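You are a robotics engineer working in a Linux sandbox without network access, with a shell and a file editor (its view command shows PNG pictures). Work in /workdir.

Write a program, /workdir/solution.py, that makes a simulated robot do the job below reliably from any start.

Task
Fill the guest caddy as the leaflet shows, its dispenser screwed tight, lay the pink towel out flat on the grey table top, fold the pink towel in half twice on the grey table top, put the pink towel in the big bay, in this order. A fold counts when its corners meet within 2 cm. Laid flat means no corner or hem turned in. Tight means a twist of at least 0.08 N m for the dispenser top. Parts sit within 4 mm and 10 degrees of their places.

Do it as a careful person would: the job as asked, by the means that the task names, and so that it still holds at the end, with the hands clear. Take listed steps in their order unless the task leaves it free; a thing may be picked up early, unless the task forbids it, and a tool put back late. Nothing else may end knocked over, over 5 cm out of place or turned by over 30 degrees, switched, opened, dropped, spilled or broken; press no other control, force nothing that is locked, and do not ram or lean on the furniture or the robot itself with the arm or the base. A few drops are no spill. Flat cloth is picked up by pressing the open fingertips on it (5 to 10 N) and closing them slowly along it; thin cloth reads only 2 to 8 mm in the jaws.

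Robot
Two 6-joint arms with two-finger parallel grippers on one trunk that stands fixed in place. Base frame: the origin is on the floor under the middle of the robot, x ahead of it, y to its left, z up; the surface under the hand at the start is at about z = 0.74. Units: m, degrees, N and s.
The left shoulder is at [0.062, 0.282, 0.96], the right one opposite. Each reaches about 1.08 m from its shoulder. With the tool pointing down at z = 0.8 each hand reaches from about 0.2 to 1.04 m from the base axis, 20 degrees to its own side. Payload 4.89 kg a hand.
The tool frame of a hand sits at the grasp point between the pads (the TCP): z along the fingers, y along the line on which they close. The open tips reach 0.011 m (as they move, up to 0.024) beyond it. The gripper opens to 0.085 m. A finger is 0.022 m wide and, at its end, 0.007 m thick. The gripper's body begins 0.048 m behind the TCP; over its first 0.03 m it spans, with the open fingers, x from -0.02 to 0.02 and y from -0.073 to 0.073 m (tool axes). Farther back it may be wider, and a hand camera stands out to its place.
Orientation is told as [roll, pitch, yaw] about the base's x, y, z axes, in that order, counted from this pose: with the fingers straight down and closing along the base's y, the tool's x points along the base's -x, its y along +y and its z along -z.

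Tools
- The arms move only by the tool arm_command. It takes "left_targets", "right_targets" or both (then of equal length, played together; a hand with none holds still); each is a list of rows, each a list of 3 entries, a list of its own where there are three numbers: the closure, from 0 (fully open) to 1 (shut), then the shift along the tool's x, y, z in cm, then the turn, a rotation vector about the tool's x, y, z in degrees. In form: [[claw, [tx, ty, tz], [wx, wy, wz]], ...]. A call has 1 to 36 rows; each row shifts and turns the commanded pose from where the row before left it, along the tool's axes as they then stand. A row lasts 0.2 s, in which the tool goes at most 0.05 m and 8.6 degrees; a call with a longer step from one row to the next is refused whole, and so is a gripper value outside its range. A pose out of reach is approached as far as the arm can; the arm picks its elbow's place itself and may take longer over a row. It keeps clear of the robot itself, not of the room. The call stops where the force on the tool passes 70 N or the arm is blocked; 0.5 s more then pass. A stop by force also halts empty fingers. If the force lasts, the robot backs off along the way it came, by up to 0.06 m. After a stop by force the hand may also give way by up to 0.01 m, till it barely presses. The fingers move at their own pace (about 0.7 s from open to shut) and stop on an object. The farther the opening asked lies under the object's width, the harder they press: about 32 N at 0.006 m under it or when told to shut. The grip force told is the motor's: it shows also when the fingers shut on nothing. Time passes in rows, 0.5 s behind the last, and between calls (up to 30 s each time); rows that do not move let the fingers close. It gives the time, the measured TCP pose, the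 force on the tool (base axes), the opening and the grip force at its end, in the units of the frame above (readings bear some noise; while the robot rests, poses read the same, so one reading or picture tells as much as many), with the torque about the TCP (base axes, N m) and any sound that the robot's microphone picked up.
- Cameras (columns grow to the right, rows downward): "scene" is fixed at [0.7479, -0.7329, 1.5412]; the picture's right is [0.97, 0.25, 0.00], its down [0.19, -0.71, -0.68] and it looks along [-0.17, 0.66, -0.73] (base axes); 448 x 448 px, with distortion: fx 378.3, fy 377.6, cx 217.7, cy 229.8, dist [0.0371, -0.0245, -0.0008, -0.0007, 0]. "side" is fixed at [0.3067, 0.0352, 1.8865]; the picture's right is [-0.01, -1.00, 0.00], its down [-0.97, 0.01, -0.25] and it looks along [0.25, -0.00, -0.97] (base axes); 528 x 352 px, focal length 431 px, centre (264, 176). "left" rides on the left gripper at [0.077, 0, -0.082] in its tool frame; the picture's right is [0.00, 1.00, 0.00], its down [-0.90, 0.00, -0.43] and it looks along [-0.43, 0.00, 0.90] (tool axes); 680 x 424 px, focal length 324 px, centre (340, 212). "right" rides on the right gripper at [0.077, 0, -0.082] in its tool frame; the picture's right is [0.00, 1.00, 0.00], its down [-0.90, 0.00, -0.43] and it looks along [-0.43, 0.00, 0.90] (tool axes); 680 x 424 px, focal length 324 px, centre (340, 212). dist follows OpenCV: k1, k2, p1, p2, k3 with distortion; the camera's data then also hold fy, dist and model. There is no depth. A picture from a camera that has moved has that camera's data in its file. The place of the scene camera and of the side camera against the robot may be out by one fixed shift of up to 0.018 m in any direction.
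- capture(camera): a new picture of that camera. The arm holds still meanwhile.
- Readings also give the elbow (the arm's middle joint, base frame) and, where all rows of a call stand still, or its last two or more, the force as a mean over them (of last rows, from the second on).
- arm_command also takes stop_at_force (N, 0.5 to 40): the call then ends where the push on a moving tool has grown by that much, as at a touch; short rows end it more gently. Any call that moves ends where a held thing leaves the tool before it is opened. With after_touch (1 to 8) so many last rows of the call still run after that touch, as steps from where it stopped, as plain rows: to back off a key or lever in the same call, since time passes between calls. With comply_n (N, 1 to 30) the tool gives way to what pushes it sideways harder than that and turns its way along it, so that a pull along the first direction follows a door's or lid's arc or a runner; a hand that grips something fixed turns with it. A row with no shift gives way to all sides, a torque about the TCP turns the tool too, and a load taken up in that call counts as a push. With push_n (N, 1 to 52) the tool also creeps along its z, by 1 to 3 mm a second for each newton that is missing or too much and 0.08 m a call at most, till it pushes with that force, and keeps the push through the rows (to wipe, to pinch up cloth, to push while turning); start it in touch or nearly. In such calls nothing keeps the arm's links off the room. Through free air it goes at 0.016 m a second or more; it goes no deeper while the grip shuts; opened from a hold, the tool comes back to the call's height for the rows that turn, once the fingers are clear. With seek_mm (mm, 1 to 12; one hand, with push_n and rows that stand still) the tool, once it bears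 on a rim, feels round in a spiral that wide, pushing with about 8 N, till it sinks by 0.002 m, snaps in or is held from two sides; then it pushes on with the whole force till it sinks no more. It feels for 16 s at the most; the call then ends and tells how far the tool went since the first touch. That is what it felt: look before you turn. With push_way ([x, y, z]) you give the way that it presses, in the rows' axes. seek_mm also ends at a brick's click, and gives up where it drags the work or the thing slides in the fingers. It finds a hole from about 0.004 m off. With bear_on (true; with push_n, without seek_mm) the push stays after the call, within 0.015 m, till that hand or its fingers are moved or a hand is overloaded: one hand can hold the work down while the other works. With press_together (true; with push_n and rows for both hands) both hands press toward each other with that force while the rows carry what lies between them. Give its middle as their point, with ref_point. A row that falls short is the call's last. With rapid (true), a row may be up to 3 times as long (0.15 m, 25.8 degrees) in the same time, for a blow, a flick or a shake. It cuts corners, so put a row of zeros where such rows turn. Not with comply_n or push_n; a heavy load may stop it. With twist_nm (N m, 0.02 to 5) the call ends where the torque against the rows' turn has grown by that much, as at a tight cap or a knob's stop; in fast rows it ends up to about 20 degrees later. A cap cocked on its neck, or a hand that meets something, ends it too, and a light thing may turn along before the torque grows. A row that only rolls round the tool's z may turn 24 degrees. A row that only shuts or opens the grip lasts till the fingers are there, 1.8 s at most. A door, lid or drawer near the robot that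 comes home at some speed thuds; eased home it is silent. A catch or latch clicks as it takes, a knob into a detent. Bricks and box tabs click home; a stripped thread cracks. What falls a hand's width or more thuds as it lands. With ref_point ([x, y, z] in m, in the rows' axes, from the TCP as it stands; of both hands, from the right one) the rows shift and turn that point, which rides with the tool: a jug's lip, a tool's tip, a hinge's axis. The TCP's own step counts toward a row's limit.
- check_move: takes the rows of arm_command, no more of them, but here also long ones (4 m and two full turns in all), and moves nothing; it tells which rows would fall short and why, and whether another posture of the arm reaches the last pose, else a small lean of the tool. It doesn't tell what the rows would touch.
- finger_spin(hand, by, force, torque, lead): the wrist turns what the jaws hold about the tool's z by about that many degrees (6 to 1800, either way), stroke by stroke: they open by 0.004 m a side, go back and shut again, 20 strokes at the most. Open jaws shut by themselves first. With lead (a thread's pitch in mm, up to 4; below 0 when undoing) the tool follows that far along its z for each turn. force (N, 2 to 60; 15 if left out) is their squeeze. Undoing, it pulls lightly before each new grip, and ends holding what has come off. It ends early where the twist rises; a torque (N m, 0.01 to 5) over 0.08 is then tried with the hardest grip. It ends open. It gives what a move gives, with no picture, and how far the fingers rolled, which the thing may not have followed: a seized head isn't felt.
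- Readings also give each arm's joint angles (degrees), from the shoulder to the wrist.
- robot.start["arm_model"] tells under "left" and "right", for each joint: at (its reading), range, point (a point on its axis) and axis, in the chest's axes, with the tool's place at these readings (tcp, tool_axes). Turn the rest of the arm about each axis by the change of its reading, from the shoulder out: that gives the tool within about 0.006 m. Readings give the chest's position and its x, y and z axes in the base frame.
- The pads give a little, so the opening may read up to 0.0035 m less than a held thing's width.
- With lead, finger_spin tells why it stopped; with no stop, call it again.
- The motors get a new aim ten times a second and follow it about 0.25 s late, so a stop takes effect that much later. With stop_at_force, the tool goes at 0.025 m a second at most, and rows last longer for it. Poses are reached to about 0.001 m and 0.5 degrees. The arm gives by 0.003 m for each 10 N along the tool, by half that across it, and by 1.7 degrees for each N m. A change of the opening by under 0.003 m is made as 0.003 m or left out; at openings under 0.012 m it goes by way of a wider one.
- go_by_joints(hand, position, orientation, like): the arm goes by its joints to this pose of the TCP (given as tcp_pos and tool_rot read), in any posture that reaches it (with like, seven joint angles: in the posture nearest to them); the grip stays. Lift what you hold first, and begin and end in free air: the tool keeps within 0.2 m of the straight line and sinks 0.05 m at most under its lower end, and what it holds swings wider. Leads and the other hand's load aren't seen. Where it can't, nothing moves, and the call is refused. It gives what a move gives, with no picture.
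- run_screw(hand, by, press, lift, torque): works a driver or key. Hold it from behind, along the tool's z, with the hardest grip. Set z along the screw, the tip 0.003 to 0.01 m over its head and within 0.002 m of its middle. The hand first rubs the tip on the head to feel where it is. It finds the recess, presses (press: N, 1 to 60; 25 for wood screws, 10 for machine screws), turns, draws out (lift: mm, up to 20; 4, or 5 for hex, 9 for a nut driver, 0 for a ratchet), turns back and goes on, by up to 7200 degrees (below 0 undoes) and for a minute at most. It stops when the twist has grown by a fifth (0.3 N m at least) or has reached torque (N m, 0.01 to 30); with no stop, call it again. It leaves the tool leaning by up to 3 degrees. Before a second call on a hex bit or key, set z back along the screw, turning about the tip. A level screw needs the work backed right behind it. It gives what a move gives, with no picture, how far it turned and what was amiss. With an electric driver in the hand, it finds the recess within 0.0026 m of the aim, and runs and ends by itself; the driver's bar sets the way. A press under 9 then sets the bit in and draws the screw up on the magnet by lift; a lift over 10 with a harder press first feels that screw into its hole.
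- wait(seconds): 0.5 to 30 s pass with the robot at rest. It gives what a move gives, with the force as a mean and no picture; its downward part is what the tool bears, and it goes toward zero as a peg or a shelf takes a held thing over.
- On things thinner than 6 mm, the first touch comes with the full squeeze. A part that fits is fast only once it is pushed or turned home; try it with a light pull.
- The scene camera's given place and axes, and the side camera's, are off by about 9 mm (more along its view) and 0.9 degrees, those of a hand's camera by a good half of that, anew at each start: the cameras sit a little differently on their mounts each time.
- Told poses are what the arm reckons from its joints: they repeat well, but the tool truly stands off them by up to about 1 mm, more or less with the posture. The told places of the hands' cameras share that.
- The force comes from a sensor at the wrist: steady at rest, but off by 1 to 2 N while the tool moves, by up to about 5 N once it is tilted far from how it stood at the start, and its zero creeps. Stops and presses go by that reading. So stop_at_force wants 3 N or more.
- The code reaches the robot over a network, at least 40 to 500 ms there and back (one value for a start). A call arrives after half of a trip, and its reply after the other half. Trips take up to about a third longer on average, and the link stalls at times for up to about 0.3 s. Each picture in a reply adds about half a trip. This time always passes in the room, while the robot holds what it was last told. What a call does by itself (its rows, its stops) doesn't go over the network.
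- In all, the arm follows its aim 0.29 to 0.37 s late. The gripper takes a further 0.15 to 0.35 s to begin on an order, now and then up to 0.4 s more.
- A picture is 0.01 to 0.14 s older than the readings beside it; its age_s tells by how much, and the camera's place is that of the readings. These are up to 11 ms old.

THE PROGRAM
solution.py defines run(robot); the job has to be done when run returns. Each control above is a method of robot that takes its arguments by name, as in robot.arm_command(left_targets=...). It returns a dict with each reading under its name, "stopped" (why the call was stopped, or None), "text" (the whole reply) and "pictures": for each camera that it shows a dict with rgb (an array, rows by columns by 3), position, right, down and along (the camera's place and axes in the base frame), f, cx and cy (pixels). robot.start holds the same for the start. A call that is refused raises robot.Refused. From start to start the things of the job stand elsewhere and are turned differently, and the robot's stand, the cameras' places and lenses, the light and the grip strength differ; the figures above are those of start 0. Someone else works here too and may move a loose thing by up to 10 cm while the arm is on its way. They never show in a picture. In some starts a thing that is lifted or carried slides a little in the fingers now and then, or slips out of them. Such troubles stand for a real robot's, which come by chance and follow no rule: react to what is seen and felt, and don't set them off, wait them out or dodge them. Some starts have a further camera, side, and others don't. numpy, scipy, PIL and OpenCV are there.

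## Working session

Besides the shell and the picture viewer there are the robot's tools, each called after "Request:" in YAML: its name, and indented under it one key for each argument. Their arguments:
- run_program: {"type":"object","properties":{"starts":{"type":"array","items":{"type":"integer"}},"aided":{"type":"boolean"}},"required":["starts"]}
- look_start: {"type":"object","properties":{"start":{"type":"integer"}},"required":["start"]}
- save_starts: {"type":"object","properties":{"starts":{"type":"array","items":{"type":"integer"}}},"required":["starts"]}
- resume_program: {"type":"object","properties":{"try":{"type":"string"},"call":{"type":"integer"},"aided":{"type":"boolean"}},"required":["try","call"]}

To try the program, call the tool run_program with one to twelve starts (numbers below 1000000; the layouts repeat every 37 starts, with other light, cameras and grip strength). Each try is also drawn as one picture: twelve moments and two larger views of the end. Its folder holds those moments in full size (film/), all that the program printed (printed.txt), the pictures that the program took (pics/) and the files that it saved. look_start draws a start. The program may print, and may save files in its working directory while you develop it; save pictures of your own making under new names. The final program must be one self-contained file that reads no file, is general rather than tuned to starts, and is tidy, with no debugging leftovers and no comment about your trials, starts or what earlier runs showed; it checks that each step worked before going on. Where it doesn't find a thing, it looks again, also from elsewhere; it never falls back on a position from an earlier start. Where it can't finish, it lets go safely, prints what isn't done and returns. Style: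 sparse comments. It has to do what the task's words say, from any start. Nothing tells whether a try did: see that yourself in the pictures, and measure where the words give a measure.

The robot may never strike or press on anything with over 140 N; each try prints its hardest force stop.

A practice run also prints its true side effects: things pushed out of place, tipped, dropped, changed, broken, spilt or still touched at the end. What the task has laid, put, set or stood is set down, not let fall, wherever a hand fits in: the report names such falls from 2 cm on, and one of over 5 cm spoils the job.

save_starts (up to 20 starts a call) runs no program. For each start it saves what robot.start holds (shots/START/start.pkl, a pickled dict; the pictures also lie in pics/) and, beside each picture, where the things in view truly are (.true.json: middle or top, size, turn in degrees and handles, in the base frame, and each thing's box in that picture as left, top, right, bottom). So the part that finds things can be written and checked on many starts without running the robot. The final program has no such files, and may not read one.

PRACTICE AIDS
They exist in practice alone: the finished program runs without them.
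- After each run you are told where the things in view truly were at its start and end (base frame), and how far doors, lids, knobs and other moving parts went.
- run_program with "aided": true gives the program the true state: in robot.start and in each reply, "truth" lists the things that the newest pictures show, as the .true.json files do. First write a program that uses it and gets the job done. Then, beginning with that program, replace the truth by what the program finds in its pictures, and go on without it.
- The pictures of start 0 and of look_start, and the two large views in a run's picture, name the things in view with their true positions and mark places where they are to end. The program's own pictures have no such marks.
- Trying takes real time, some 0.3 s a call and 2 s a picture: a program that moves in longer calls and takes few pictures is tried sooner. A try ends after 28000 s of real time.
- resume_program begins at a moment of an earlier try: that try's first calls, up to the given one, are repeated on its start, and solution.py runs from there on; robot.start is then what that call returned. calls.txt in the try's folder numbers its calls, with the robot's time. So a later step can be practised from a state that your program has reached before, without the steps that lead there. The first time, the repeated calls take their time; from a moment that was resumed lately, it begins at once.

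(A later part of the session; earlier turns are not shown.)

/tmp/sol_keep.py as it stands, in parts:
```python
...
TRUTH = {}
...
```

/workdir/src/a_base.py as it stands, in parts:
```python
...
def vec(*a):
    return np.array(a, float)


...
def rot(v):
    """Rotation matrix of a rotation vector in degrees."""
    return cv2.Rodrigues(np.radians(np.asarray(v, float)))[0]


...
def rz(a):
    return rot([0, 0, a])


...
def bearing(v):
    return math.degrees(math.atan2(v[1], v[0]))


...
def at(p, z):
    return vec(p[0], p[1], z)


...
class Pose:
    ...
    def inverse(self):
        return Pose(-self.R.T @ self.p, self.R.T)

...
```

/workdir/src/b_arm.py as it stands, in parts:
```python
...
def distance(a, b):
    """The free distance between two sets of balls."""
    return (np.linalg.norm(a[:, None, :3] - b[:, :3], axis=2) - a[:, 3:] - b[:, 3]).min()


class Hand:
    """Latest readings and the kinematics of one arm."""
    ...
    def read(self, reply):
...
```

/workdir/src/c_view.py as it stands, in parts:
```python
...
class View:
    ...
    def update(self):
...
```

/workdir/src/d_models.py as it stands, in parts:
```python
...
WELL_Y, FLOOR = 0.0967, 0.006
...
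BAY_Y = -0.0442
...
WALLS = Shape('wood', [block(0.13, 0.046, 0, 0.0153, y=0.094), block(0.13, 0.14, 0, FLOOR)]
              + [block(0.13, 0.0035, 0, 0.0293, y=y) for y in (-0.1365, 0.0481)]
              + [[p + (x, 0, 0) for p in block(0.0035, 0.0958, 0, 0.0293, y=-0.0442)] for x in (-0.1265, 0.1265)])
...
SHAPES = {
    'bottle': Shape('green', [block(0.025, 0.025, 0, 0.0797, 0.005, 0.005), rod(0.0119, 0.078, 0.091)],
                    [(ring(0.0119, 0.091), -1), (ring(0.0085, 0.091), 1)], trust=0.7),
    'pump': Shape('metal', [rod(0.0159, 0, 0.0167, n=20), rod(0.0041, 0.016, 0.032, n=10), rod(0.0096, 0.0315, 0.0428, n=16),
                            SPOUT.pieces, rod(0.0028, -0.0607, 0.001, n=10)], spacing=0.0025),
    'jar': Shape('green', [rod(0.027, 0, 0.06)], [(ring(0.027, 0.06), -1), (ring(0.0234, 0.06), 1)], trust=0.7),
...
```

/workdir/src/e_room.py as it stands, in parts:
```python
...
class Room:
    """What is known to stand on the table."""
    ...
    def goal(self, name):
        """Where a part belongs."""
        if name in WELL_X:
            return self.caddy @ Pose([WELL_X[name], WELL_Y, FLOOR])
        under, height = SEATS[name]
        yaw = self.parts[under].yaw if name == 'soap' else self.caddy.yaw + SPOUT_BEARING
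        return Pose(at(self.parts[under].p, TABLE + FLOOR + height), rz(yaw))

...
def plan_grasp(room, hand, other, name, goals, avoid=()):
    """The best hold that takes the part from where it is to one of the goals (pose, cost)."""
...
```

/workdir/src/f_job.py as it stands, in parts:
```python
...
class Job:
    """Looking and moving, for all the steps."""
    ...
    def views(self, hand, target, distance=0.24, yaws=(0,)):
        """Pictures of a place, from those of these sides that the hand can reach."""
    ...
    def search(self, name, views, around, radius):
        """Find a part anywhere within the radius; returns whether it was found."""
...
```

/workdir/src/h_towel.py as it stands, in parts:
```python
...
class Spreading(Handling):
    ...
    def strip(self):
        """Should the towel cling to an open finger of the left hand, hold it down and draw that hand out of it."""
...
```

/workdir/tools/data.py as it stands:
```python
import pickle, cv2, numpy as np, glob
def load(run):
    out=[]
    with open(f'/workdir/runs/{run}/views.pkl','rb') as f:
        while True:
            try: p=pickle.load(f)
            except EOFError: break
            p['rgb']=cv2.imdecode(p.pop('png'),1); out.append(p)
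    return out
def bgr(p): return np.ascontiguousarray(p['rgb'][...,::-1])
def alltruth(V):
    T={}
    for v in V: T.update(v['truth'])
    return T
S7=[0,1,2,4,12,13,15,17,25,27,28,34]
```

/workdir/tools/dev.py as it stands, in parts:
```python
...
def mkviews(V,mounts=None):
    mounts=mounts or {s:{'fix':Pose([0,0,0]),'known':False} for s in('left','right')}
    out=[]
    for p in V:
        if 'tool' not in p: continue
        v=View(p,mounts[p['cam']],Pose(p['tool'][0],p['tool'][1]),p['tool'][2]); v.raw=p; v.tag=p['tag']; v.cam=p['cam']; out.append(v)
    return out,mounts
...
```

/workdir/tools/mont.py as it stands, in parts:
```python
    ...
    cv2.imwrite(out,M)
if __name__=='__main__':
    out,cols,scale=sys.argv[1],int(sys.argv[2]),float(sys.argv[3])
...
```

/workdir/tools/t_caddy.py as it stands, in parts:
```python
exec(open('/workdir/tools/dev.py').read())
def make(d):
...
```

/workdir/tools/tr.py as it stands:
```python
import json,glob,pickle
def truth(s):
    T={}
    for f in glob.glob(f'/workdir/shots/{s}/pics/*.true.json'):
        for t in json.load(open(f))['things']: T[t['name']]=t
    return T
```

```bash
cd /workdir; python - <<'E'
import sys; sys.path.insert(0,'tools')
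from tr import truth
import cv2, json, glob, numpy as np
for s in (1274,1114,16):
    T=truth(s); print(s,T['dispenser top'],T['guest set board'],T['guest caddy']['centre'],T['guest caddy'].get('yaw'))
ims=[]
for c in ('right','side','scene'):
    im=cv2.imread(f'shots/1274/pics/000_{c}.png'); t=[t for t in json.load(open(f'shots/1274/pics/000_{c}.true.json'))['things'] if t['name']=='dispenser top']
    if t:
        b=t[0]['box']; ims.append(cv2.resize(cv2.getRectSubPix(im,(110,110),((b[0]+b[2])/2,(b[1]+b[3])/2)),(440,440),interpolation=cv2.INTER_CUBIC))
im=cv2.imread('runs/038_start1274/film.png'); ims.append(cv2.resize(cv2.getRectSubPix(im,(110,110),(1050,825)),(440,440),interpolation=cv2.INTER_CUBIC))
cv2.imwrite('v/p1274.png',np.hstack(ims))
for s in range(37):
    T=truth(s); t=T.get('dispenser top')
    if t: print(s,np.round(t['centre'],3),t.get('tilt'),t.get('yaw'))
E
sed -n 20,75p runs/038_start1274/calls.txt | tr '\n' ';'; echo; sed -n 45,90p runs/038_start1114/calls.txt | tr '\n' ';'; ls runs/*/views.pkl | tr '\n' ' '
```

```text
1274 {'name': 'dispenser top', 'centre': [0.569, -0.371, 0.774], 'size': [0.032, 0.048, 0.105], 'yaw': 16.0, 'tilt': 122, 'foot_top_z': [0.729, 0.819]} {'name': 'guest set board', 'centre': [0.434, -0.449, 0.782], 'size': [0.17, 0.32, 0.085], 'yaw': -90.0, 'tilt': 0, 'foot_top_z': [0.74, 0.825]} [0.445, 0.18, 0.755] -90.0
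1114 {'name': 'dispenser top', 'centre': [0.297, -0.545, 0.762], 'size': [0.032, 0.048, 0.105], 'yaw': 26.0, 'tilt': 103, 'foot_top_z': [0.731, 0.794]} {'name': 'guest set board', 'centre': [0.436, -0.41, 0.782], 'size': [0.17, 0.32, 0.085], 'yaw': -89.0, 'tilt': 0, 'foot_top_z': [0.74, 0.825]} [0.445, 0.23, 0.755] -90.0
16 {'name': 'dispenser top', 'centre': [0.569, -0.371, 0.774], 'size': [0.032, 0.048, 0.105], 'yaw': 16.0, 'tilt': 122, 'foot_top_z': [0.729, 0.819]} {'name': 'guest set board', 'centre': [0.434, -0.449, 0.782], 'size': [0.17, 0.32, 0.085], 'yaw': -90.0, 'tilt': 0, 'foot_top_z': [0.74, 0.825]} [0.445, 0.18, 0.755] -90.0
0 [ 0.429 -0.339  0.762] 103 -3.0
1 [ 0.376 -0.477  0.768] 103 23.0
2 [ 0.657 -0.298  0.764] 99 -7.0
3 [ 0.61  -0.242  0.762] 103 163.0
4 [ 0.297 -0.545  0.762] 103 26.0
5 [ 0.518 -0.278  0.754] 84 80.0
6 [ 0.52  -0.208  0.762] 103 -178.0
7 [ 0.556 -0.325  0.768] 103 2.0
8 [ 0.679 -0.511  0.759] 103 -52.0
9 [ 0.478 -0.574  0.751] 85 -127.0
10 [ 0.656 -0.486  0.768] 103 -155.0
11 [ 0.571 -0.584  0.762] 103 -19.0
12 [ 0.522 -0.337  0.774] 122 132.0
13 [ 0.611 -0.381  0.768] 103 -122.0
14 [ 0.566 -0.421  0.762] 103 19.0
15 [ 0.54  -0.264  0.762] 103 -13.0
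16 [ 0.569 -0.371  0.774] 122 16.0
17 [ 0.696 -0.515  0.754] 84 -3.0
18 [ 0.665 -0.389  0.762] 103 -35.0
19 [ 0.474 -0.296  0.762] 103 -23.0
20 [ 0.381 -0.359  0.768] 103 6.0
21 [ 0.59  -0.328  0.762] 103 82.0
22 [ 0.741 -0.446  0.759] 103 -122.0
23 [ 0.559 -0.278  0.751] 84 48.0
24 [ 0.557 -0.409  0.768] 103 77.0
25 [ 0.332 -0.318  0.767] 113 94.0
26 [ 0.597 -0.57   0.756] 95 -4.0
27 [ 0.692 -0.511  0.762] 103 -54.0
28 [ 0.423 -0.319  0.762] 103 158.0
29 [ 0.658 -0.483  0.763] 96 -22.0
30 [ 0.475 -0.265  0.762] 103 -149.0
31 [ 0.343 -0.517  0.762] 103 150.0
32 [ 0.376 -0.553  0.762] 103 162.0
33 [ 0.43  -0.325  0.762] 103 -155.0
34 [ 0.333 -0.304  0.759] 103 93.0
35 [ 0.526 -0.308  0.762] 103 -177.0
36 [ 0.337 -0.581  0.759] 103 -174.0
20 35.8 s capture;21 39.0 s arm_command;22 39.2 s capture;23 41.6 s arm_command;24 41.7 s capture;25 42.8 s arm_command;26 46.6 s arm_command;27 48.9 s arm_command;28 50.1 s arm_command;29 54.5 s arm_command;30 54.6 s capture;31 57.2 s arm_command;32 59.2 s arm_command;33 64.1 s arm_command;34 64.2 s capture;35 66.2 s arm_command;36 66.3 s capture;37 67.6 s arm_command;38 71.2 s arm_command;39 73.5 s arm_command;40 74.7 s arm_command;41 77.1 s arm_command;42 77.2 s capture;43 80.5 s arm_command;44 82.3 s arm_command;45 84.7 s arm_command;46 84.8 s capture;47 87.9 s arm_command;48 88.0 s capture;49 91.1 s arm_command;50 91.3 s capture;51 94.4 s arm_command;52 94.6 s capture;53 100.4 s arm_command;54 100.5 s capture;55 103.6 s arm_command;56 103.9 s capture;57 107.0 s arm_command;58 107.1 s capture;59 119.2 s arm_command;60 119.4 s capture;61 121.8 s arm_command;62 123.6 s arm_command;63 123.7 s capture;64 126.2 s arm_command;65 128.5 s arm_command;66 128.7 s capture;67 131.2 s arm_command;68 131.3 s capture;69 133.9 s arm_command;70 134.0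 s capture;71 136.0 s arm_command;72 137.8 s arm_command;73 137.9 s capture;74 140.4 s arm_command;75 142.8 s arm_command;
45 87.2 s arm_command;46 87.4 s capture;47 90.5 s arm_command;48 90.7 s capture;49 95.8 s arm_command;50 96.0 s capture;51 97.7 s arm_command;52 101.2 s arm_command;53 102.6 s arm_command;54 103.8 s arm_command;55 109.0 s arm_command;56 109.2 s capture;57 112.3 s arm_command;58 114.5 s arm_command;59 119.4 s arm_command;60 119.6 s capture;61 124.2 s arm_command;62 124.4 s capture;63 125.7 s arm_command;64 128.9 s arm_command;65 130.9 s arm_command;66 132.1 s arm_command;67 132.9 s arm_command;68 134.7 s arm_command;69 139.1 s arm_command;70 139.2 s capture;71 141.0 s arm_command;72 142.8 s arm_command;73 142.9 s capture;74 145.4 s arm_command;75 145.5 s capture;76 148.1 s arm_command;77 148.3 s capture;78 150.0 s arm_command;79 151.8 s arm_command;80 151.9 s capture;81 153.7 s arm_command;82 155.4 s arm_command;83 155.6 s capture;84 158.1 s arm_command;85 158.2 s capture;86 160.8 s arm_command;87 161.0 s capture;88 162.7 s arm_command;89 164.5 s arm_command;90 164.6 s capture;runs/007_start0/views.pkl runs/007_start1/views.pkl runs/007_start12/views.pkl runs/007_start13/views.pkl runs/007_start15/views.pkl runs/007_start17/views.pkl runs/007_start2/views.pkl runs/007_start25/views.pkl runs/007_start27/views.pkl runs/007_start28/views.pkl runs/007_start34/views.pkl runs/007_start4/views.pkl runs/008_start0/views.pkl runs/008_start1/views.pkl runs/008_start12/views.pkl runs/008_start15/views.pkl runs/008_start28/views.pkl runs/008_start34/views.pkl runs/010_start100/views.pkl runs/010_start101/views.pkl runs/010_start16/views.pkl runs/010_start17/views.pkl runs/010_start26/views.pkl runs/010_start27/views.pkl runs/010_start53/views.pkl runs/010_start54/views.pkl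 runs/010_start63/views.pkl runs/010_start64/views.pkl runs/010_start90/views.pkl runs/010_start91/views.pkl runs/011_start100/views.pkl runs/011_start101/views.pkl runs/011_start16/views.pkl runs/011_start17/views.pkl runs/011_start26/views.pkl runs/011_start27/views.pkl runs/011_start53/views.pkl runs/011_start54/views.pkl runs/011_start63/views.pkl runs/011_start64/views.pkl runs/011_start90/views.pkl runs/011_start91/views.pkl runs/013_start107/views.pkl runs/013_start128/views.pkl runs/013_start16/views.pkl runs/013_start165/views.pkl runs/013_start17/views.pkl runs/013_start202/views.pkl runs/013_start33/views.pkl runs/013_start53/views.pkl runs/013_start54/views.pkl runs/013_start70/views.pkl runs/013_start90/views.pkl runs/013_start91/views.pkl runs/014_start107/views.pkl runs/015_start54/views.pkl runs/016_start107/views.pkl runs/017_start107/views.pkl runs/018_start107/views.pkl runs/019_start107/views.pkl runs/020_start107/views.pkl runs/020_start128/views.pkl runs/020_start16/views.pkl runs/020_start165/views.pkl runs/020_start17/views.pkl runs/020_start202/views.pkl runs/020_start33/views.pkl runs/020_start53/views.pkl runs/020_start54/views.pkl runs/020_start70/views.pkl runs/020_start90/views.pkl runs/020_start91/views.pkl runs/021_start107/views.pkl runs/021_start128/views.pkl runs/021_start16/views.pkl runs/021_start165/views.pkl runs/021_start17/views.pkl runs/021_start202/views.pkl runs/021_start33/views.pkl runs/021_start53/views.pkl runs/021_start54/views.pkl runs/021_start70/views.pkl runs/021_start90/views.pkl runs/021_start91/views.pkl runs/022_start107/views.pkl runs/022_start128/views.pkl runs/022_start16/views.pkl runs/022_start165/views.pkl runs/022_start17/views.pkl runs/022_start202/views.pkl runs/022_start33/views.pkl runs/022_start53/views.pkl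 runs/022_start54/views.pkl runs/022_start70/views.pkl runs/022_start90/views.pkl runs/022_start91/views.pkl runs/023_start107/views.pkl runs/023_start128/views.pkl runs/023_start16/views.pkl runs/023_start165/views.pkl runs/023_start17/views.pkl runs/023_start202/views.pkl runs/023_start33/views.pkl runs/023_start53/views.pkl runs/023_start54/views.pkl runs/023_start70/views.pkl runs/023_start90/views.pkl runs/023_start91/views.pkl runs/024_start107/views.pkl runs/024_start128/views.pkl runs/024_start16/views.pkl runs/024_start165/views.pkl runs/024_start17/views.pkl runs/024_start202/views.pkl runs/024_start33/views.pkl runs/024_start53/views.pkl runs/024_start54/views.pkl runs/024_start70/views.pkl runs/024_start90/views.pkl runs/024_start91/views.pkl runs/025_start107/views.pkl runs/025_start128/views.pkl runs/025_start16/views.pkl runs/025_start165/views.pkl runs/025_start17/views.pkl runs/025_start202/views.pkl runs/025_start33/views.pkl runs/025_start53/views.pkl runs/025_start54/views.pkl runs/025_start70/views.pkl runs/025_start90/views.pkl runs/025_start91/views.pkl runs/026_start107/views.pkl runs/026_start128/views.pkl runs/026_start16/views.pkl runs/026_start165/views.pkl runs/026_start17/views.pkl runs/026_start202/views.pkl runs/026_start33/views.pkl runs/026_start53/views.pkl runs/026_start54/views.pkl runs/026_start70/views.pkl runs/026_start90/views.pkl runs/026_start91/views.pkl runs/027_start107/views.pkl runs/027_start128/views.pkl runs/027_start16/views.pkl runs/027_start165/views.pkl runs/027_start17/views.pkl runs/027_start202/views.pkl runs/027_start33/views.pkl runs/027_start53/views.pkl runs/027_start54/views.pkl runs/027_start70/views.pkl runs/027_start90/views.pkl runs/027_start91/views.pkl runs/028_start0/views.pkl runs/028_start12/views.pkl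 runs/028_start14/views.pkl runs/028_start15/views.pkl runs/028_start16/views.pkl runs/028_start17/views.pkl runs/028_start21/views.pkl runs/028_start27/views.pkl runs/028_start33/views.pkl runs/028_start5/views.pkl runs/028_start9/views.pkl runs/031_start70/views.pkl runs/032_start70/views.pkl runs/033_start70/views.pkl runs/034_start1/views.pkl runs/034_start12/views.pkl runs/034_start13/views.pkl runs/034_start2/views.pkl runs/034_start27/views.pkl runs/034_start28/views.pkl runs/034_start3/views.pkl runs/034_start33/views.pkl runs/034_start34/views.pkl runs/034_start6/views.pkl runs/034_start9/views.pkl runs/037_start12/views.pkl runs/037_start13/views.pkl runs/037_start14/views.pkl runs/037_start20/views.pkl runs/037_start24/views.pkl runs/037_start28/views.pkl runs/037_start30/views.pkl runs/037_start36/views.pkl runs/037_start7/views.pkl runs/037_start9/views.pkl 
```

View /workdir/v/p1274.png

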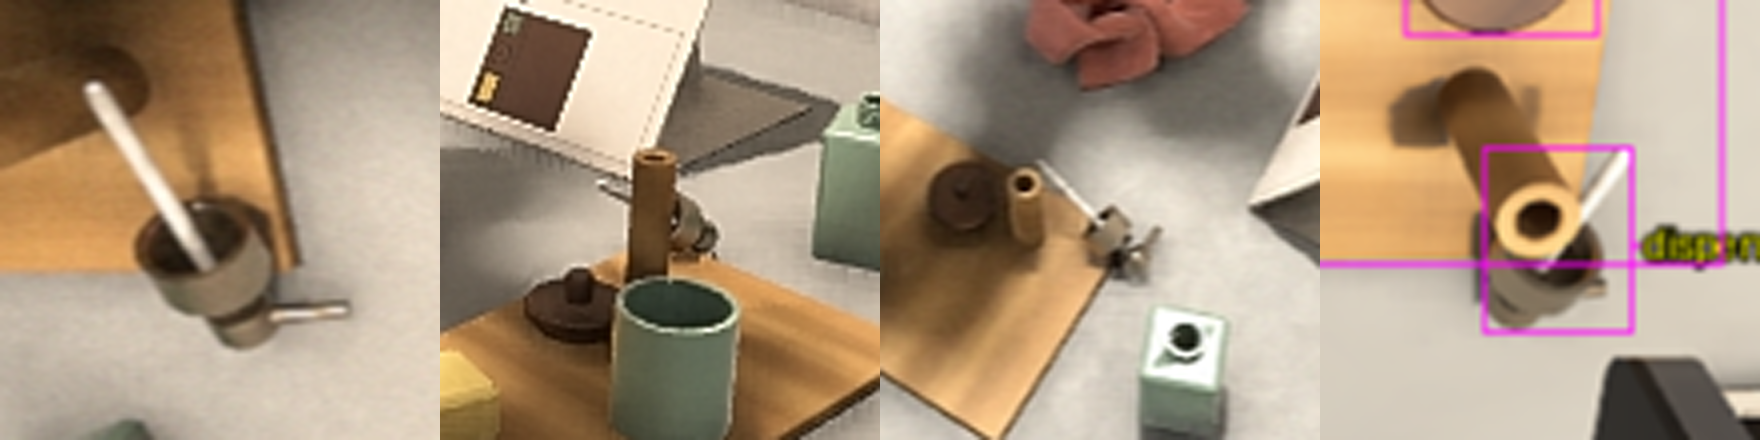

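```bash
cd /workdir; cat src/c_view.py
```

```text
# Hue (degrees in log chroma against the table), its spread, the least and the most saturation.
COLOURS = {
    'green': (-147, 24, 0.075, 9),
    'yellow': (-84, 11, 0.09, 9),
    'board': (-56, 9, 0.2, 9),
    'wood': (-35, 11, 0.11, 9),
    'pink': (-12, 9, 0.2, 9),
    'metal': (-45, 24, 0.04, 0.3),
    'blue': (150, 25, 0.2, 9),
}


def ramp(x, low, high):
    return np.clip((x - low) / (high - low), 0, 1)


def sample(image, uv):
    """Bilinear values of an image at an array of pixel positions."""
    flat = uv.reshape(-1, 2).astype(np.float32)
    n = len(flat)
    flat = np.resize(flat, (n // 1024 + 1, 1024, 2))
    out = cv2.remap(image, flat, None, cv2.INTER_LINEAR, borderMode=cv2.BORDER_CONSTANT)
    return out.reshape((-1,) + image.shape[2:])[:n].reshape(uv.shape[:-1] + image.shape[2:])


CAMERA = Pose([0.077, 0, -0.082], rot([0, -25.4, 0]) @ rz(90))


class View:
    """One picture of a hand camera; mount is that camera's shared correction."""

    def __init__(self, picture, mount, hand, gap):
        self.told = hand @ CAMERA
        self.mount, self.hand, self.gap = mount, hand, gap
        self.f, self.centre = picture['f'], vec(picture['cx'] - 0.5, picture['cy'] - 0.5)
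        logs = np.log(cv2.GaussianBlur(picture['rgb'].astype(np.float32), (0, 0), 0.7) + 8)
        self.size = logs.shape[1::-1]
        self.light = logs.mean(axis=2)
        chroma = np.dstack([logs[..., 0] - logs[..., 1], logs[..., 2] - logs[..., 1]])
        some = chroma[::3, ::3][(self.light[::3, ::3] > 4.2) & (self.light[::3, ::3] < 5.5)]
        counts = np.histogram2d(*some.T, bins=41, range=[[-0.205, 0.205]] * 2)[0]
        grey = np.unravel_index(cv2.GaussianBlur(counts, (0, 0), 1).argmax(), counts.shape)
        self.chroma = chroma - np.float32(mount.setdefault('grey', (vec(*grey) - 20) * 0.01))
        self.saturation, hue = cv2.cartToPolar(self.chroma[..., 0], self.chroma[..., 1], angleInDegrees=True)
        self.hue, self.burnt = hue, ramp(logs[..., 0], math.log(215), math.log(252))
        self.maps = {}
        self.update()

    def update(self):
        self.pose = self.told @ self.mount['fix']
        self.eye = self.pose.p
        self.clear = np.zeros(self.size[::-1], np.float32)
        self.clear[3:-3, 3:-3] = 1
        for piece in finger_outlines(self.gap):
            hull = cv2.convexHull(self.project(self.hand(piece)).astype(np.int32))
            cv2.fillConvexPoly(self.clear, hull, 0)
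            cv2.polylines(self.clear, [hull], True, 0, 11 if self.mount['known'] else 45)

    def project(self, points, pose=None):
        pose = pose or self.pose
        q = (points - pose.p) @ pose.R
        return q[..., :2] * (self.f / np.maximum(q[..., 2:], 0.01)) + self.centre

    def ground(self, uv, z):
        """Where the rays of these pixels meet the level z."""
        uv = (np.asarray(uv, float) - self.centre) / self.f
        rays = np.concatenate([uv, np.ones_like(uv[..., :1])], axis=-1) @ self.pose.R.T
        return self.eye + rays * ((z - self.eye[2]) / np.minimum(rays[..., 2:], -0.05))

    def colour(self, name):
        if name not in self.maps:
            hue, spread, least, most = COLOURS[name]
            off = np.abs((self.hue - hue + 180) % 360 - 180)
            self.maps[name] = (ramp(off, 1.6 * spread, 0.8 * spread) * ramp(self.saturation, 0.6 * least, 1.4 * least)
                               * ramp(self.saturation, 1.2 * most, 0.8 * most) * ramp(self.light, 3.2, 3.6)).astype(np.float32)
            if name == 'pink':
                red, blue = self.chroma[..., 0], self.chroma[..., 1]
                self.maps[name][(self.burnt > 0) & (red - blue > 0.14 - 0.095 * self.burnt) & (red > 0.12 - 0.115 * self.burnt)
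                                & (np.abs(blue + 0.091) < 0.079)] = 1
        return self.maps[name]

    def features(self, name):
        """Brightness, chroma and the share of one colour, in one image."""
        if (name,) not in self.maps:
            self.maps[name,] = np.dstack([self.light, self.chroma, self.colour(name)])
        return self.maps[name,]

    def ridges(self):
        """For eight directions, how near each pixel is to an edge that faces that way."""
        if 'ridges' not in self.maps:
            image = np.dstack([self.light, 1.5 * cv2.GaussianBlur(self.chroma, (0, 0), 0.8)])
            gx, gy = (cv2.Sobel(image, -1, *d, scale=0.25) for d in ((1, 0), (0, 1)))
            xx, yy, xy = ((a * b).sum(axis=2) for a, b in ((gx, gx), (gy, gy), (gx, gy)))
            power = xx + yy + 1e-9
            strength = power / (power + 0.1 ** 2) * self.clear
            maps = []
            for a in np.arange(8) * np.pi / 4:
                facing = (((xx - yy) * math.cos(a) + 2 * xy * math.sin(a)) / power).clip(0) ** 2
                maps.append(cv2.blur(cv2.dilate(strength * facing, np.ones((3, 3), np.uint8)), (3, 3)))
            self.maps['ridges'] = np.array(maps)
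        return self.maps['ridges']

    def sees(self, points):
        return sample(self.clear, self.project(points)) > 0.9


def finger_outlines(gap):
    """Convex outlines of what the gripper's own camera sees of it, in tool axes."""
    tip, y = tip_reach(gap), gap / 2
    pieces = []
    for s in (-1, 1):
        pad = [(y, tip), (y + 0.008, tip), (y + 0.014, tip - 0.02), (y, tip - 0.04), (y + 0.018, tip - 0.04)]
        link = [(y, tip - 0.038), (y + 0.022, tip - 0.038), (0.075, -0.055), (max(0, y - 0.025), -0.055)]
        pieces.append(np.array([(x, s * a, z) for x in (-0.011, 0.011) for a, z in pad]))
        pieces.append(np.array([(x, s * a, z) for x in (-0.016, 0.016) for a, z in link]))
    return pieces


def ring(radius, z=0.0, x=0.0, y=0.0, n=28):
    a = np.arange(n) * 2 * np.pi / n
    return np.c_[x + radius * np.cos(a), y + radius * np.sin(a), np.full(n, z)]


def frame(hx, hy, z=0.0, r=0.0, x=0.0, y=0.0):
    """A rectangle of half sizes hx, hy with corners of radius r, anticlockwise."""
    out = []
    for k, (sx, sy) in enumerate(((1, 1), (-1, 1), (-1, -1), (1, -1))):
        for a in np.linspace(90 * k, 90 * k + 90, 4 if r else 1):
            out.append(vec(x + sx * (hx - r), y + sy * (hy - r), z) + r * heading(a))
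    return np.array(out)


def resample(loop, spacing, along=(0, 0, 0)):
    """Points and tangents on a closed polyline, evenly spaced as seen along a direction."""
    closed = np.vstack([loop, loop[:1]])
    steps = np.diff(closed, axis=0)
    lengths = np.linalg.norm(steps - np.outer(steps @ along, along), axis=1) + 1e-9
    ends = np.cumsum(lengths)
    n = max(6, int(ends[-1] / spacing))
    s = (np.arange(n) + 0.5) * ends[-1] / n
    k = np.searchsorted(ends, s)
    tangents = steps[k] / lengths[k, None]
    return closed[k + 1] - tangents * (ends[k] - s)[:, None], tangents


class Shape:
    """A thing as convex pieces, with rims (loop, step in brightness outward) on its top."""

    def __init__(self, colour, pieces, rims=(), spacing=0.003, trust=1.0):
        self.colour, self.spacing, self.trust = colour, spacing, trust
        self.pieces = [np.vstack(p) for p in pieces]
        self.points = np.vstack(self.pieces)
        self.low, self.high = self.points.min(axis=0), self.points.max(axis=0)
        self.middle = self.points.mean(axis=0)
        self.planes = [np.unique(ConvexHull(p).equations.round(5), axis=0) for p in self.pieces]
        self.rims = [resample(loop, spacing) + (step,) for loop, step in rims]

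    def distance(self, points):
        """About how near the nearest of these points (own axes) comes."""
        near = points[((points > self.low - 0.03) & (points < self.high + 0.03)).all(axis=1)]
        if not len(near):
            return 0.03
        return min((near @ planes[:, :3].T + planes[:, 3]).max(axis=1).min() for planes in self.planes)

    def hides(self, points, eye):
        """Which points (own axes) lie behind the shape as seen from the eye."""
        hidden = np.zeros(len(points), bool)
        for planes in self.planes:
            start = points @ planes[:, :3].T + planes[:, 3] + 0.0006
            slope = (eye - points) @ planes[:, :3].T
            t = -start / np.where(np.abs(slope) < 1e-9, 1e-9, slope)
            enter = np.where(slope < 0, t, 0).max(axis=1)
            hidden |= np.maximum(enter, 0) < np.minimum(np.where(slope >= 0, t, 1).min(axis=1), 1)
        return hidden

    def edges(self, view, pose):
        """Visible edge points (own axes), their outward normals in the picture, and their kind."""
        eye = pose.inverse()(view.eye)
        found = []
        for piece in self.pieces:
            order = cv2.convexHull(view.project(pose(piece)).astype(np.float32), returnPoints=False)[:, 0]
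            points, tangents = resample(piece[order], self.spacing, unit(eye - piece[0]))
            found.append((points, tangents, np.full(len(points), 2)))
        for points, tangents, step in self.rims:
            if eye[2] - points[0, 2] > 0.25 * norm(eye - points[0]):
                found.append((points, -tangents, np.full(len(points), step)))
        points, tangents, kinds = (np.concatenate(x) for x in zip(*found))
        uv = view.project(pose(points))
        along = view.project(pose(points + tangents * 0.001)) - uv
        normals = along[:, ::-1] * [1, -1] / (np.linalg.norm(along, axis=1, keepdims=True) + 1e-9)
        keep = (sample(view.clear, uv) > 0.9) & ~self.hides(points, eye)
        return points[keep], uv[keep], normals[keep], kinds[keep]


def match_edges(shape, pose, view, reach, others=()):
    """For each visible edge point of the model, the best edge in the picture within reach pixels."""
    points, uv, normals, kinds = shape.edges(view, pose)
    for other, place in others:
        back = place.inverse()
        keep = ~other.hides(back(pose(points)), back(view.eye))
        points, uv, normals, kinds = points[keep], uv[keep], normals[keep], kinds[keep]
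    if len(points) < 4:
        return None
    zoom = max(1.0, 0.24 / norm(pose(points[0]) - view.eye))
    wide, reach = reach > 10, reach * zoom
    t = np.arange(-2 * math.ceil(reach) - 2, 2 * math.ceil(reach) + 3) * 0.5
    line = uv[:, None] + normals[:, None] * t[:, None]
    side = normals[:, None, ::-1] * [1.2, -1.2]
    image = view.features(shape.colour)
    profile = (sample(image, line + side) + sample(image, line - side)) / 2
    step, t = profile[:, 4:] - profile[:, :-4], t[2:-2]
    polarity = np.where(np.abs(kinds) == 1, kinds, 0)[:, None]
    light = np.where(polarity != 0, np.maximum(step[..., 0] * polarity, 0), np.abs(step[..., 0]))
    outline = (kinds == 2)[:, None]
    strength = (np.where(outline, 0.5, 1) * light + 1.5 * np.hypot(step[..., 1], step[..., 2])
                - np.where(outline, 0.3, 0) * step[..., 3]).clip(0)
    if wide:
        strength = (-0.5 * step[..., 3] * outline).clip(0)
    strength *= sample(view.clear, line[:, 2:-2]) > 0.9
    best = (np.sqrt(strength) * np.exp(-0.5 * (t / (1.2 * reach)) ** 2)).argmax(axis=1).clip(1, len(t) - 2)
    rows = np.arange(len(best))
    for _ in range(2):
        best = (best + np.array([strength[rows, best + d] for d in (-1, 0, 1)]).argmax(axis=0) - 1).clip(1, len(t) - 2)
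    a, b, c = (strength[rows, best + d] for d in (-1, 0, 1))
    offset = t[best] + 0.5 * (0.5 * (a - c) / np.minimum(a - 2 * b + c, -1e-6)).clip(-1, 1)
    trust = np.where(kinds == 2, shape.trust, 1)
    return points, uv + normals * offset[:, None], normals / zoom, b ** 2 / (b ** 2 + 0.1 ** 2) * trust, offset / zoom, trust


def fit(shape, pose, views, reaches, loose, others=(), axes=np.eye(3), mount=None):
    """Move a model until its edges lie on those of the pictures.

    loose is the pose's expected error along and about the axes; with mount, that camera's place is fitted too.
    """
    scale = np.array(tuple(loose) + ((0.005,) * 3 + (0.6,) * 3 if mount else ()))
    middle = pose(shape.middle)
    first = mount['fix'] if mount else None

    def unpack(x):
        x = x * scale
        turn = rot(axes @ x[3:6])
        moved = Pose(middle + turn @ (pose.p - middle) + axes @ x[:3], turn @ pose.R)
        return moved, first @ Pose(x[6:9], rot(x[9:])) if mount else None

    def residuals(x, matches):
        moved, fix = unpack(x)
        return np.concatenate([((v.project(moved(m[0]), v.told @ fix if v.mount is mount else None) - m[1]) * m[2]).sum(1)
                               for v, m in matches])

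    x = np.zeros(len(scale))
    for reach in reaches:
        matches = [(v, match_edges(shape, unpack(x)[0], v, reach, others)) for v in views]
        matches = [(v, m) for v, m in matches if m]
        if not matches:
            break
        weight = np.concatenate([m[3] for _, m in matches])
        r = residuals(x, matches)
        J = np.array([residuals(x + 0.01 * e, matches) - r for e in np.eye(len(x))]).T / 0.01
        dx = np.zeros(len(x))
        for _ in range(5):
            w = 0.25 * weight / (1 + ((r + J @ dx) / (0.3 * reach)) ** 2) ** 2 / max(1, reach / 3) ** 2
            dx = -np.linalg.solve(J.T @ (J * w[:, None]) + np.eye(len(x)), J.T @ (w * r) + x)
        x = x + dx
        if mount:
            mount['fix'] = unpack(x)[1]
            for v in views:
                v.update()
    return unpack(x)[0]


def support(shape, pose, views, others=()):
    """The share of the model's visible edges that the pictures bear out."""
    matches = [m for m in (match_edges(shape, pose, v, 2, others) for v in views) if m]
    if not matches:
        return 0.0
    weight, offset, trust = (np.concatenate([m[k] for m in matches]) for k in (3, 4, 5))
    return float((weight * np.exp(-0.5 * offset ** 2)).sum() / (trust.sum() + 8))
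```

```bash
cd /workdir; cat > /tmp/ts.py <<'E'
exec(open('/workdir/tools/dev.py').read())
import io
_LOG=io.StringIO()
def case(run):
    raw=[]
    with open(f'runs/{run}/views.pkl','rb') as f:
        while len(raw)<12:
            try: raw.append(pickle.load(f))
            except EOFError: break
    last=raw[-1]; R=[p for p in raw if p['cam']=='right']; fx=R[-1]['fix'] if len(R)>4 else None
    M={'right':{'fix':Pose(fx[0],fx[1]),'known':True,'grey':fx[2]}}
    V=mkviews(R[:4],M)[0]
    P={k:Pose(*q) for k,q in R[4]['parts'].items()}
    job=Job.__new__(Job); job.room=Room(); r=job.room
    r.caddy,r.board,r.leaflet=(P.pop(k,None) for k in('caddy','board','leaflet')); r.parts=P; r.parts.pop('pump',None); job.phantoms=[]; job.carried=set()
    TRUTH.clear()
    for p in R[:4]: TRUTH.update(p['truth'])
    return job,V
if __name__=='__main__':
  for run in sys.argv[1:]:
    try: job,V=case(run)
    except Exception as e: print(run,'skip',repr(e)); continue
    t=time.time(); _LOG.seek(0); _LOG.truncate()
    job.search('pump',V,job.room.board.p,0.34)
    print(run,_LOG.getvalue().strip(),'%.1fs'%(time.time()-t),flush=True)
E
timeout 100 python /tmp/ts.py 028_start16 027_start16 027_start53 027_start90 028_start12 034_start12 037_start12 028_start5 028_start9 034_start1 &
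cat > /tmp/tb.py <<'E'
exec(open('/workdir/tools/dev.py').read())
from tr import truth
st=pickle.load(open('shots/1114/start.pkl','rb')); T=truth(1114); room=Room(); L=Hand('left',st)
room.caddy=Pose(vec(.445,.255,.74)); t=T.get('caddy leaflet')
room.leaflet=Pose(at(t['centre'],.74),rz(t['yaw']+90))@Pose([-.0965,0,0]); L.table_y=room.caddy.p[1]-0.28
room.parts['bottle']=room.goal('bottle'); home=room.goal('pump'); other=vec(.45,room.caddy.p[1]-.72,1.02)
direct=[(Pose(home.p,home.R@rz(a)),2.5*(a>0)) for a in range(0,360,45)]
stage=[]
for spin in (12,168):
    R=room.caddy.R@rot([-103,0,0])@rz(spin); p=room.caddy(np.clip(0.47-room.caddy.p[0],-0.03,0.05),BAY_Y,FLOOR)
    stage.append((Pose(at(p,.746-(SHAPES['pump'].points@R[2]).min()),R),3))
rng=np.random.default_rng(0); n=0
while n<26:
    yaw=rng.uniform(0,360) if n>3 else (134,224,44,314)[n]; R=rz(yaw)@rot([-103,0,0])@rz(rng.choice([12,168]))
    p=room.caddy(rng.uniform(-.11,.11),BAY_Y+rng.uniform(-.075,.075),0) if n>3 else vec(.464,.187,0)+0.009*R[:,2]
    q=Pose(at(p,.7462-(SHAPES['pump'].points@R[2]).min()),R)
    if WALLS.distance(room.caddy.inverse()(q(SHAPES['pump'].points)))<-0.0005: continue
    n+=1; room.parts['pump']=q; t=time.time()
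    a=plan_grasp(room,L,other,'pump',direct); b=plan_grasp(room,L,other,'pump',stage)
    print((q.p-room.caddy.p).round(3),round(bearing(R[:,2])),a and round(a.cost,1),b and (round(b.cost,1),b.width),'%.1fs'%(time.time()-t),flush=True)
E
timeout 100 python /tmp/tb.py > /tmp/tb.out 2>&1; wait; cat /tmp/tb.out
```

```text
028_start16 skip KeyError('rgb')
027_start16 skip KeyError('rgb')
027_start53 skip KeyError('rgb')
027_start90 skip KeyError('rgb')
028_start12 skip KeyError('rgb')
034_start12 skip KeyError('rgb')
037_start12 skip KeyError('rgb')
028_start5 skip KeyError('rgb')
028_start9 skip KeyError('rgb')
034_start1 skip KeyError('rgb')
[ 0.013 -0.074  0.025] -136 5.4 (np.float64(4.2), 0.0318) 0.1s
[ 0.025 -0.074  0.025] -46 4.9 (np.float64(4.3), 0.0318) 0.1s
[ 0.013 -0.062  0.025] 134 None (np.float64(3.8), 0.0318) 0.1s
[ 0.025 -0.062  0.025] 44 4.9 (np.float64(4.2), 0.0318) 0.1s
[ 0.05  -0.038  0.025] -52 4.5 (np.float64(4.4), 0.0318) 0.1s
[ 0.051 -0.093  0.025] 102 4.9 (np.float64(3.9), 0.0318) 0.1s
[-0.044 -0.056  0.025] 41 4.9 (np.float64(4.2), 0.0318) 0.1s
[-0.083 -0.019  0.025] 100 30.0 (np.float64(4.3), 0.0318) 0.1s
[-0.026  0.03   0.025] -37 29.9 None 0.3s
[ 0.041 -0.022  0.025] 83 6.5 (np.float64(4.1), 0.0318) 0.1s
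[-0.08  -0.011  0.025] -22 4.5 (np.float64(4.2), 0.0318) 0.1s
[-0.042 -0.046  0.025] -81 4.6 (np.float64(4.7), 0.0318) 0.1s
[-0.031 -0.033  0.025] 50 5.0 (np.float64(4.2), 0.0318) 0.1s
[ 0.021 -0.069  0.025] -154 5.6 (np.float64(4.1), 0.0318) 0.1s
[-0.06  -0.026  0.025] -129 5.0 (np.float64(4.3), 0.0318) 0.1s
[ 0.073 -0.001  0.025] 120 None (np.float64(3.8), 0.0318) 0.1s
[-0.011  0.     0.025] 144 None (np.float64(4.0), 0.0318) 0.1s
[-0.021 -0.089  0.025] 173 28.4 (np.float64(3.9), 0.0318) 0.1s
[ 0.018 -0.074  0.025] 123 9.6 (np.float64(3.8), 0.0318) 0.1s
[-0.    -0.055  0.025] -111 4.8 (np.float64(4.5), 0.0318) 0.1s
[-0.001 -0.04   0.025] -104 5.1 (np.float64(4.6), 0.0318) 0.1s
[-0.019 -0.009  0.025] 13 4.4 (np.float64(4.1), 0.0318) 0.1s
[-0.085 -0.01   0.025] -14 4.5 (np.float64(4.2), 0.0318) 0.1s
[0.066 0.019 0.025] -97 4.7 (np.float64(4.6), 0.0318) 0.1s
[ 0.009 -0.053  0.025] -174 5.9 (np.float64(3.9), 0.0318) 0.1s
[ 0.051 -0.027  0.025] 65 29.7 (np.float64(4.2), 0.0318) 0.1s
```

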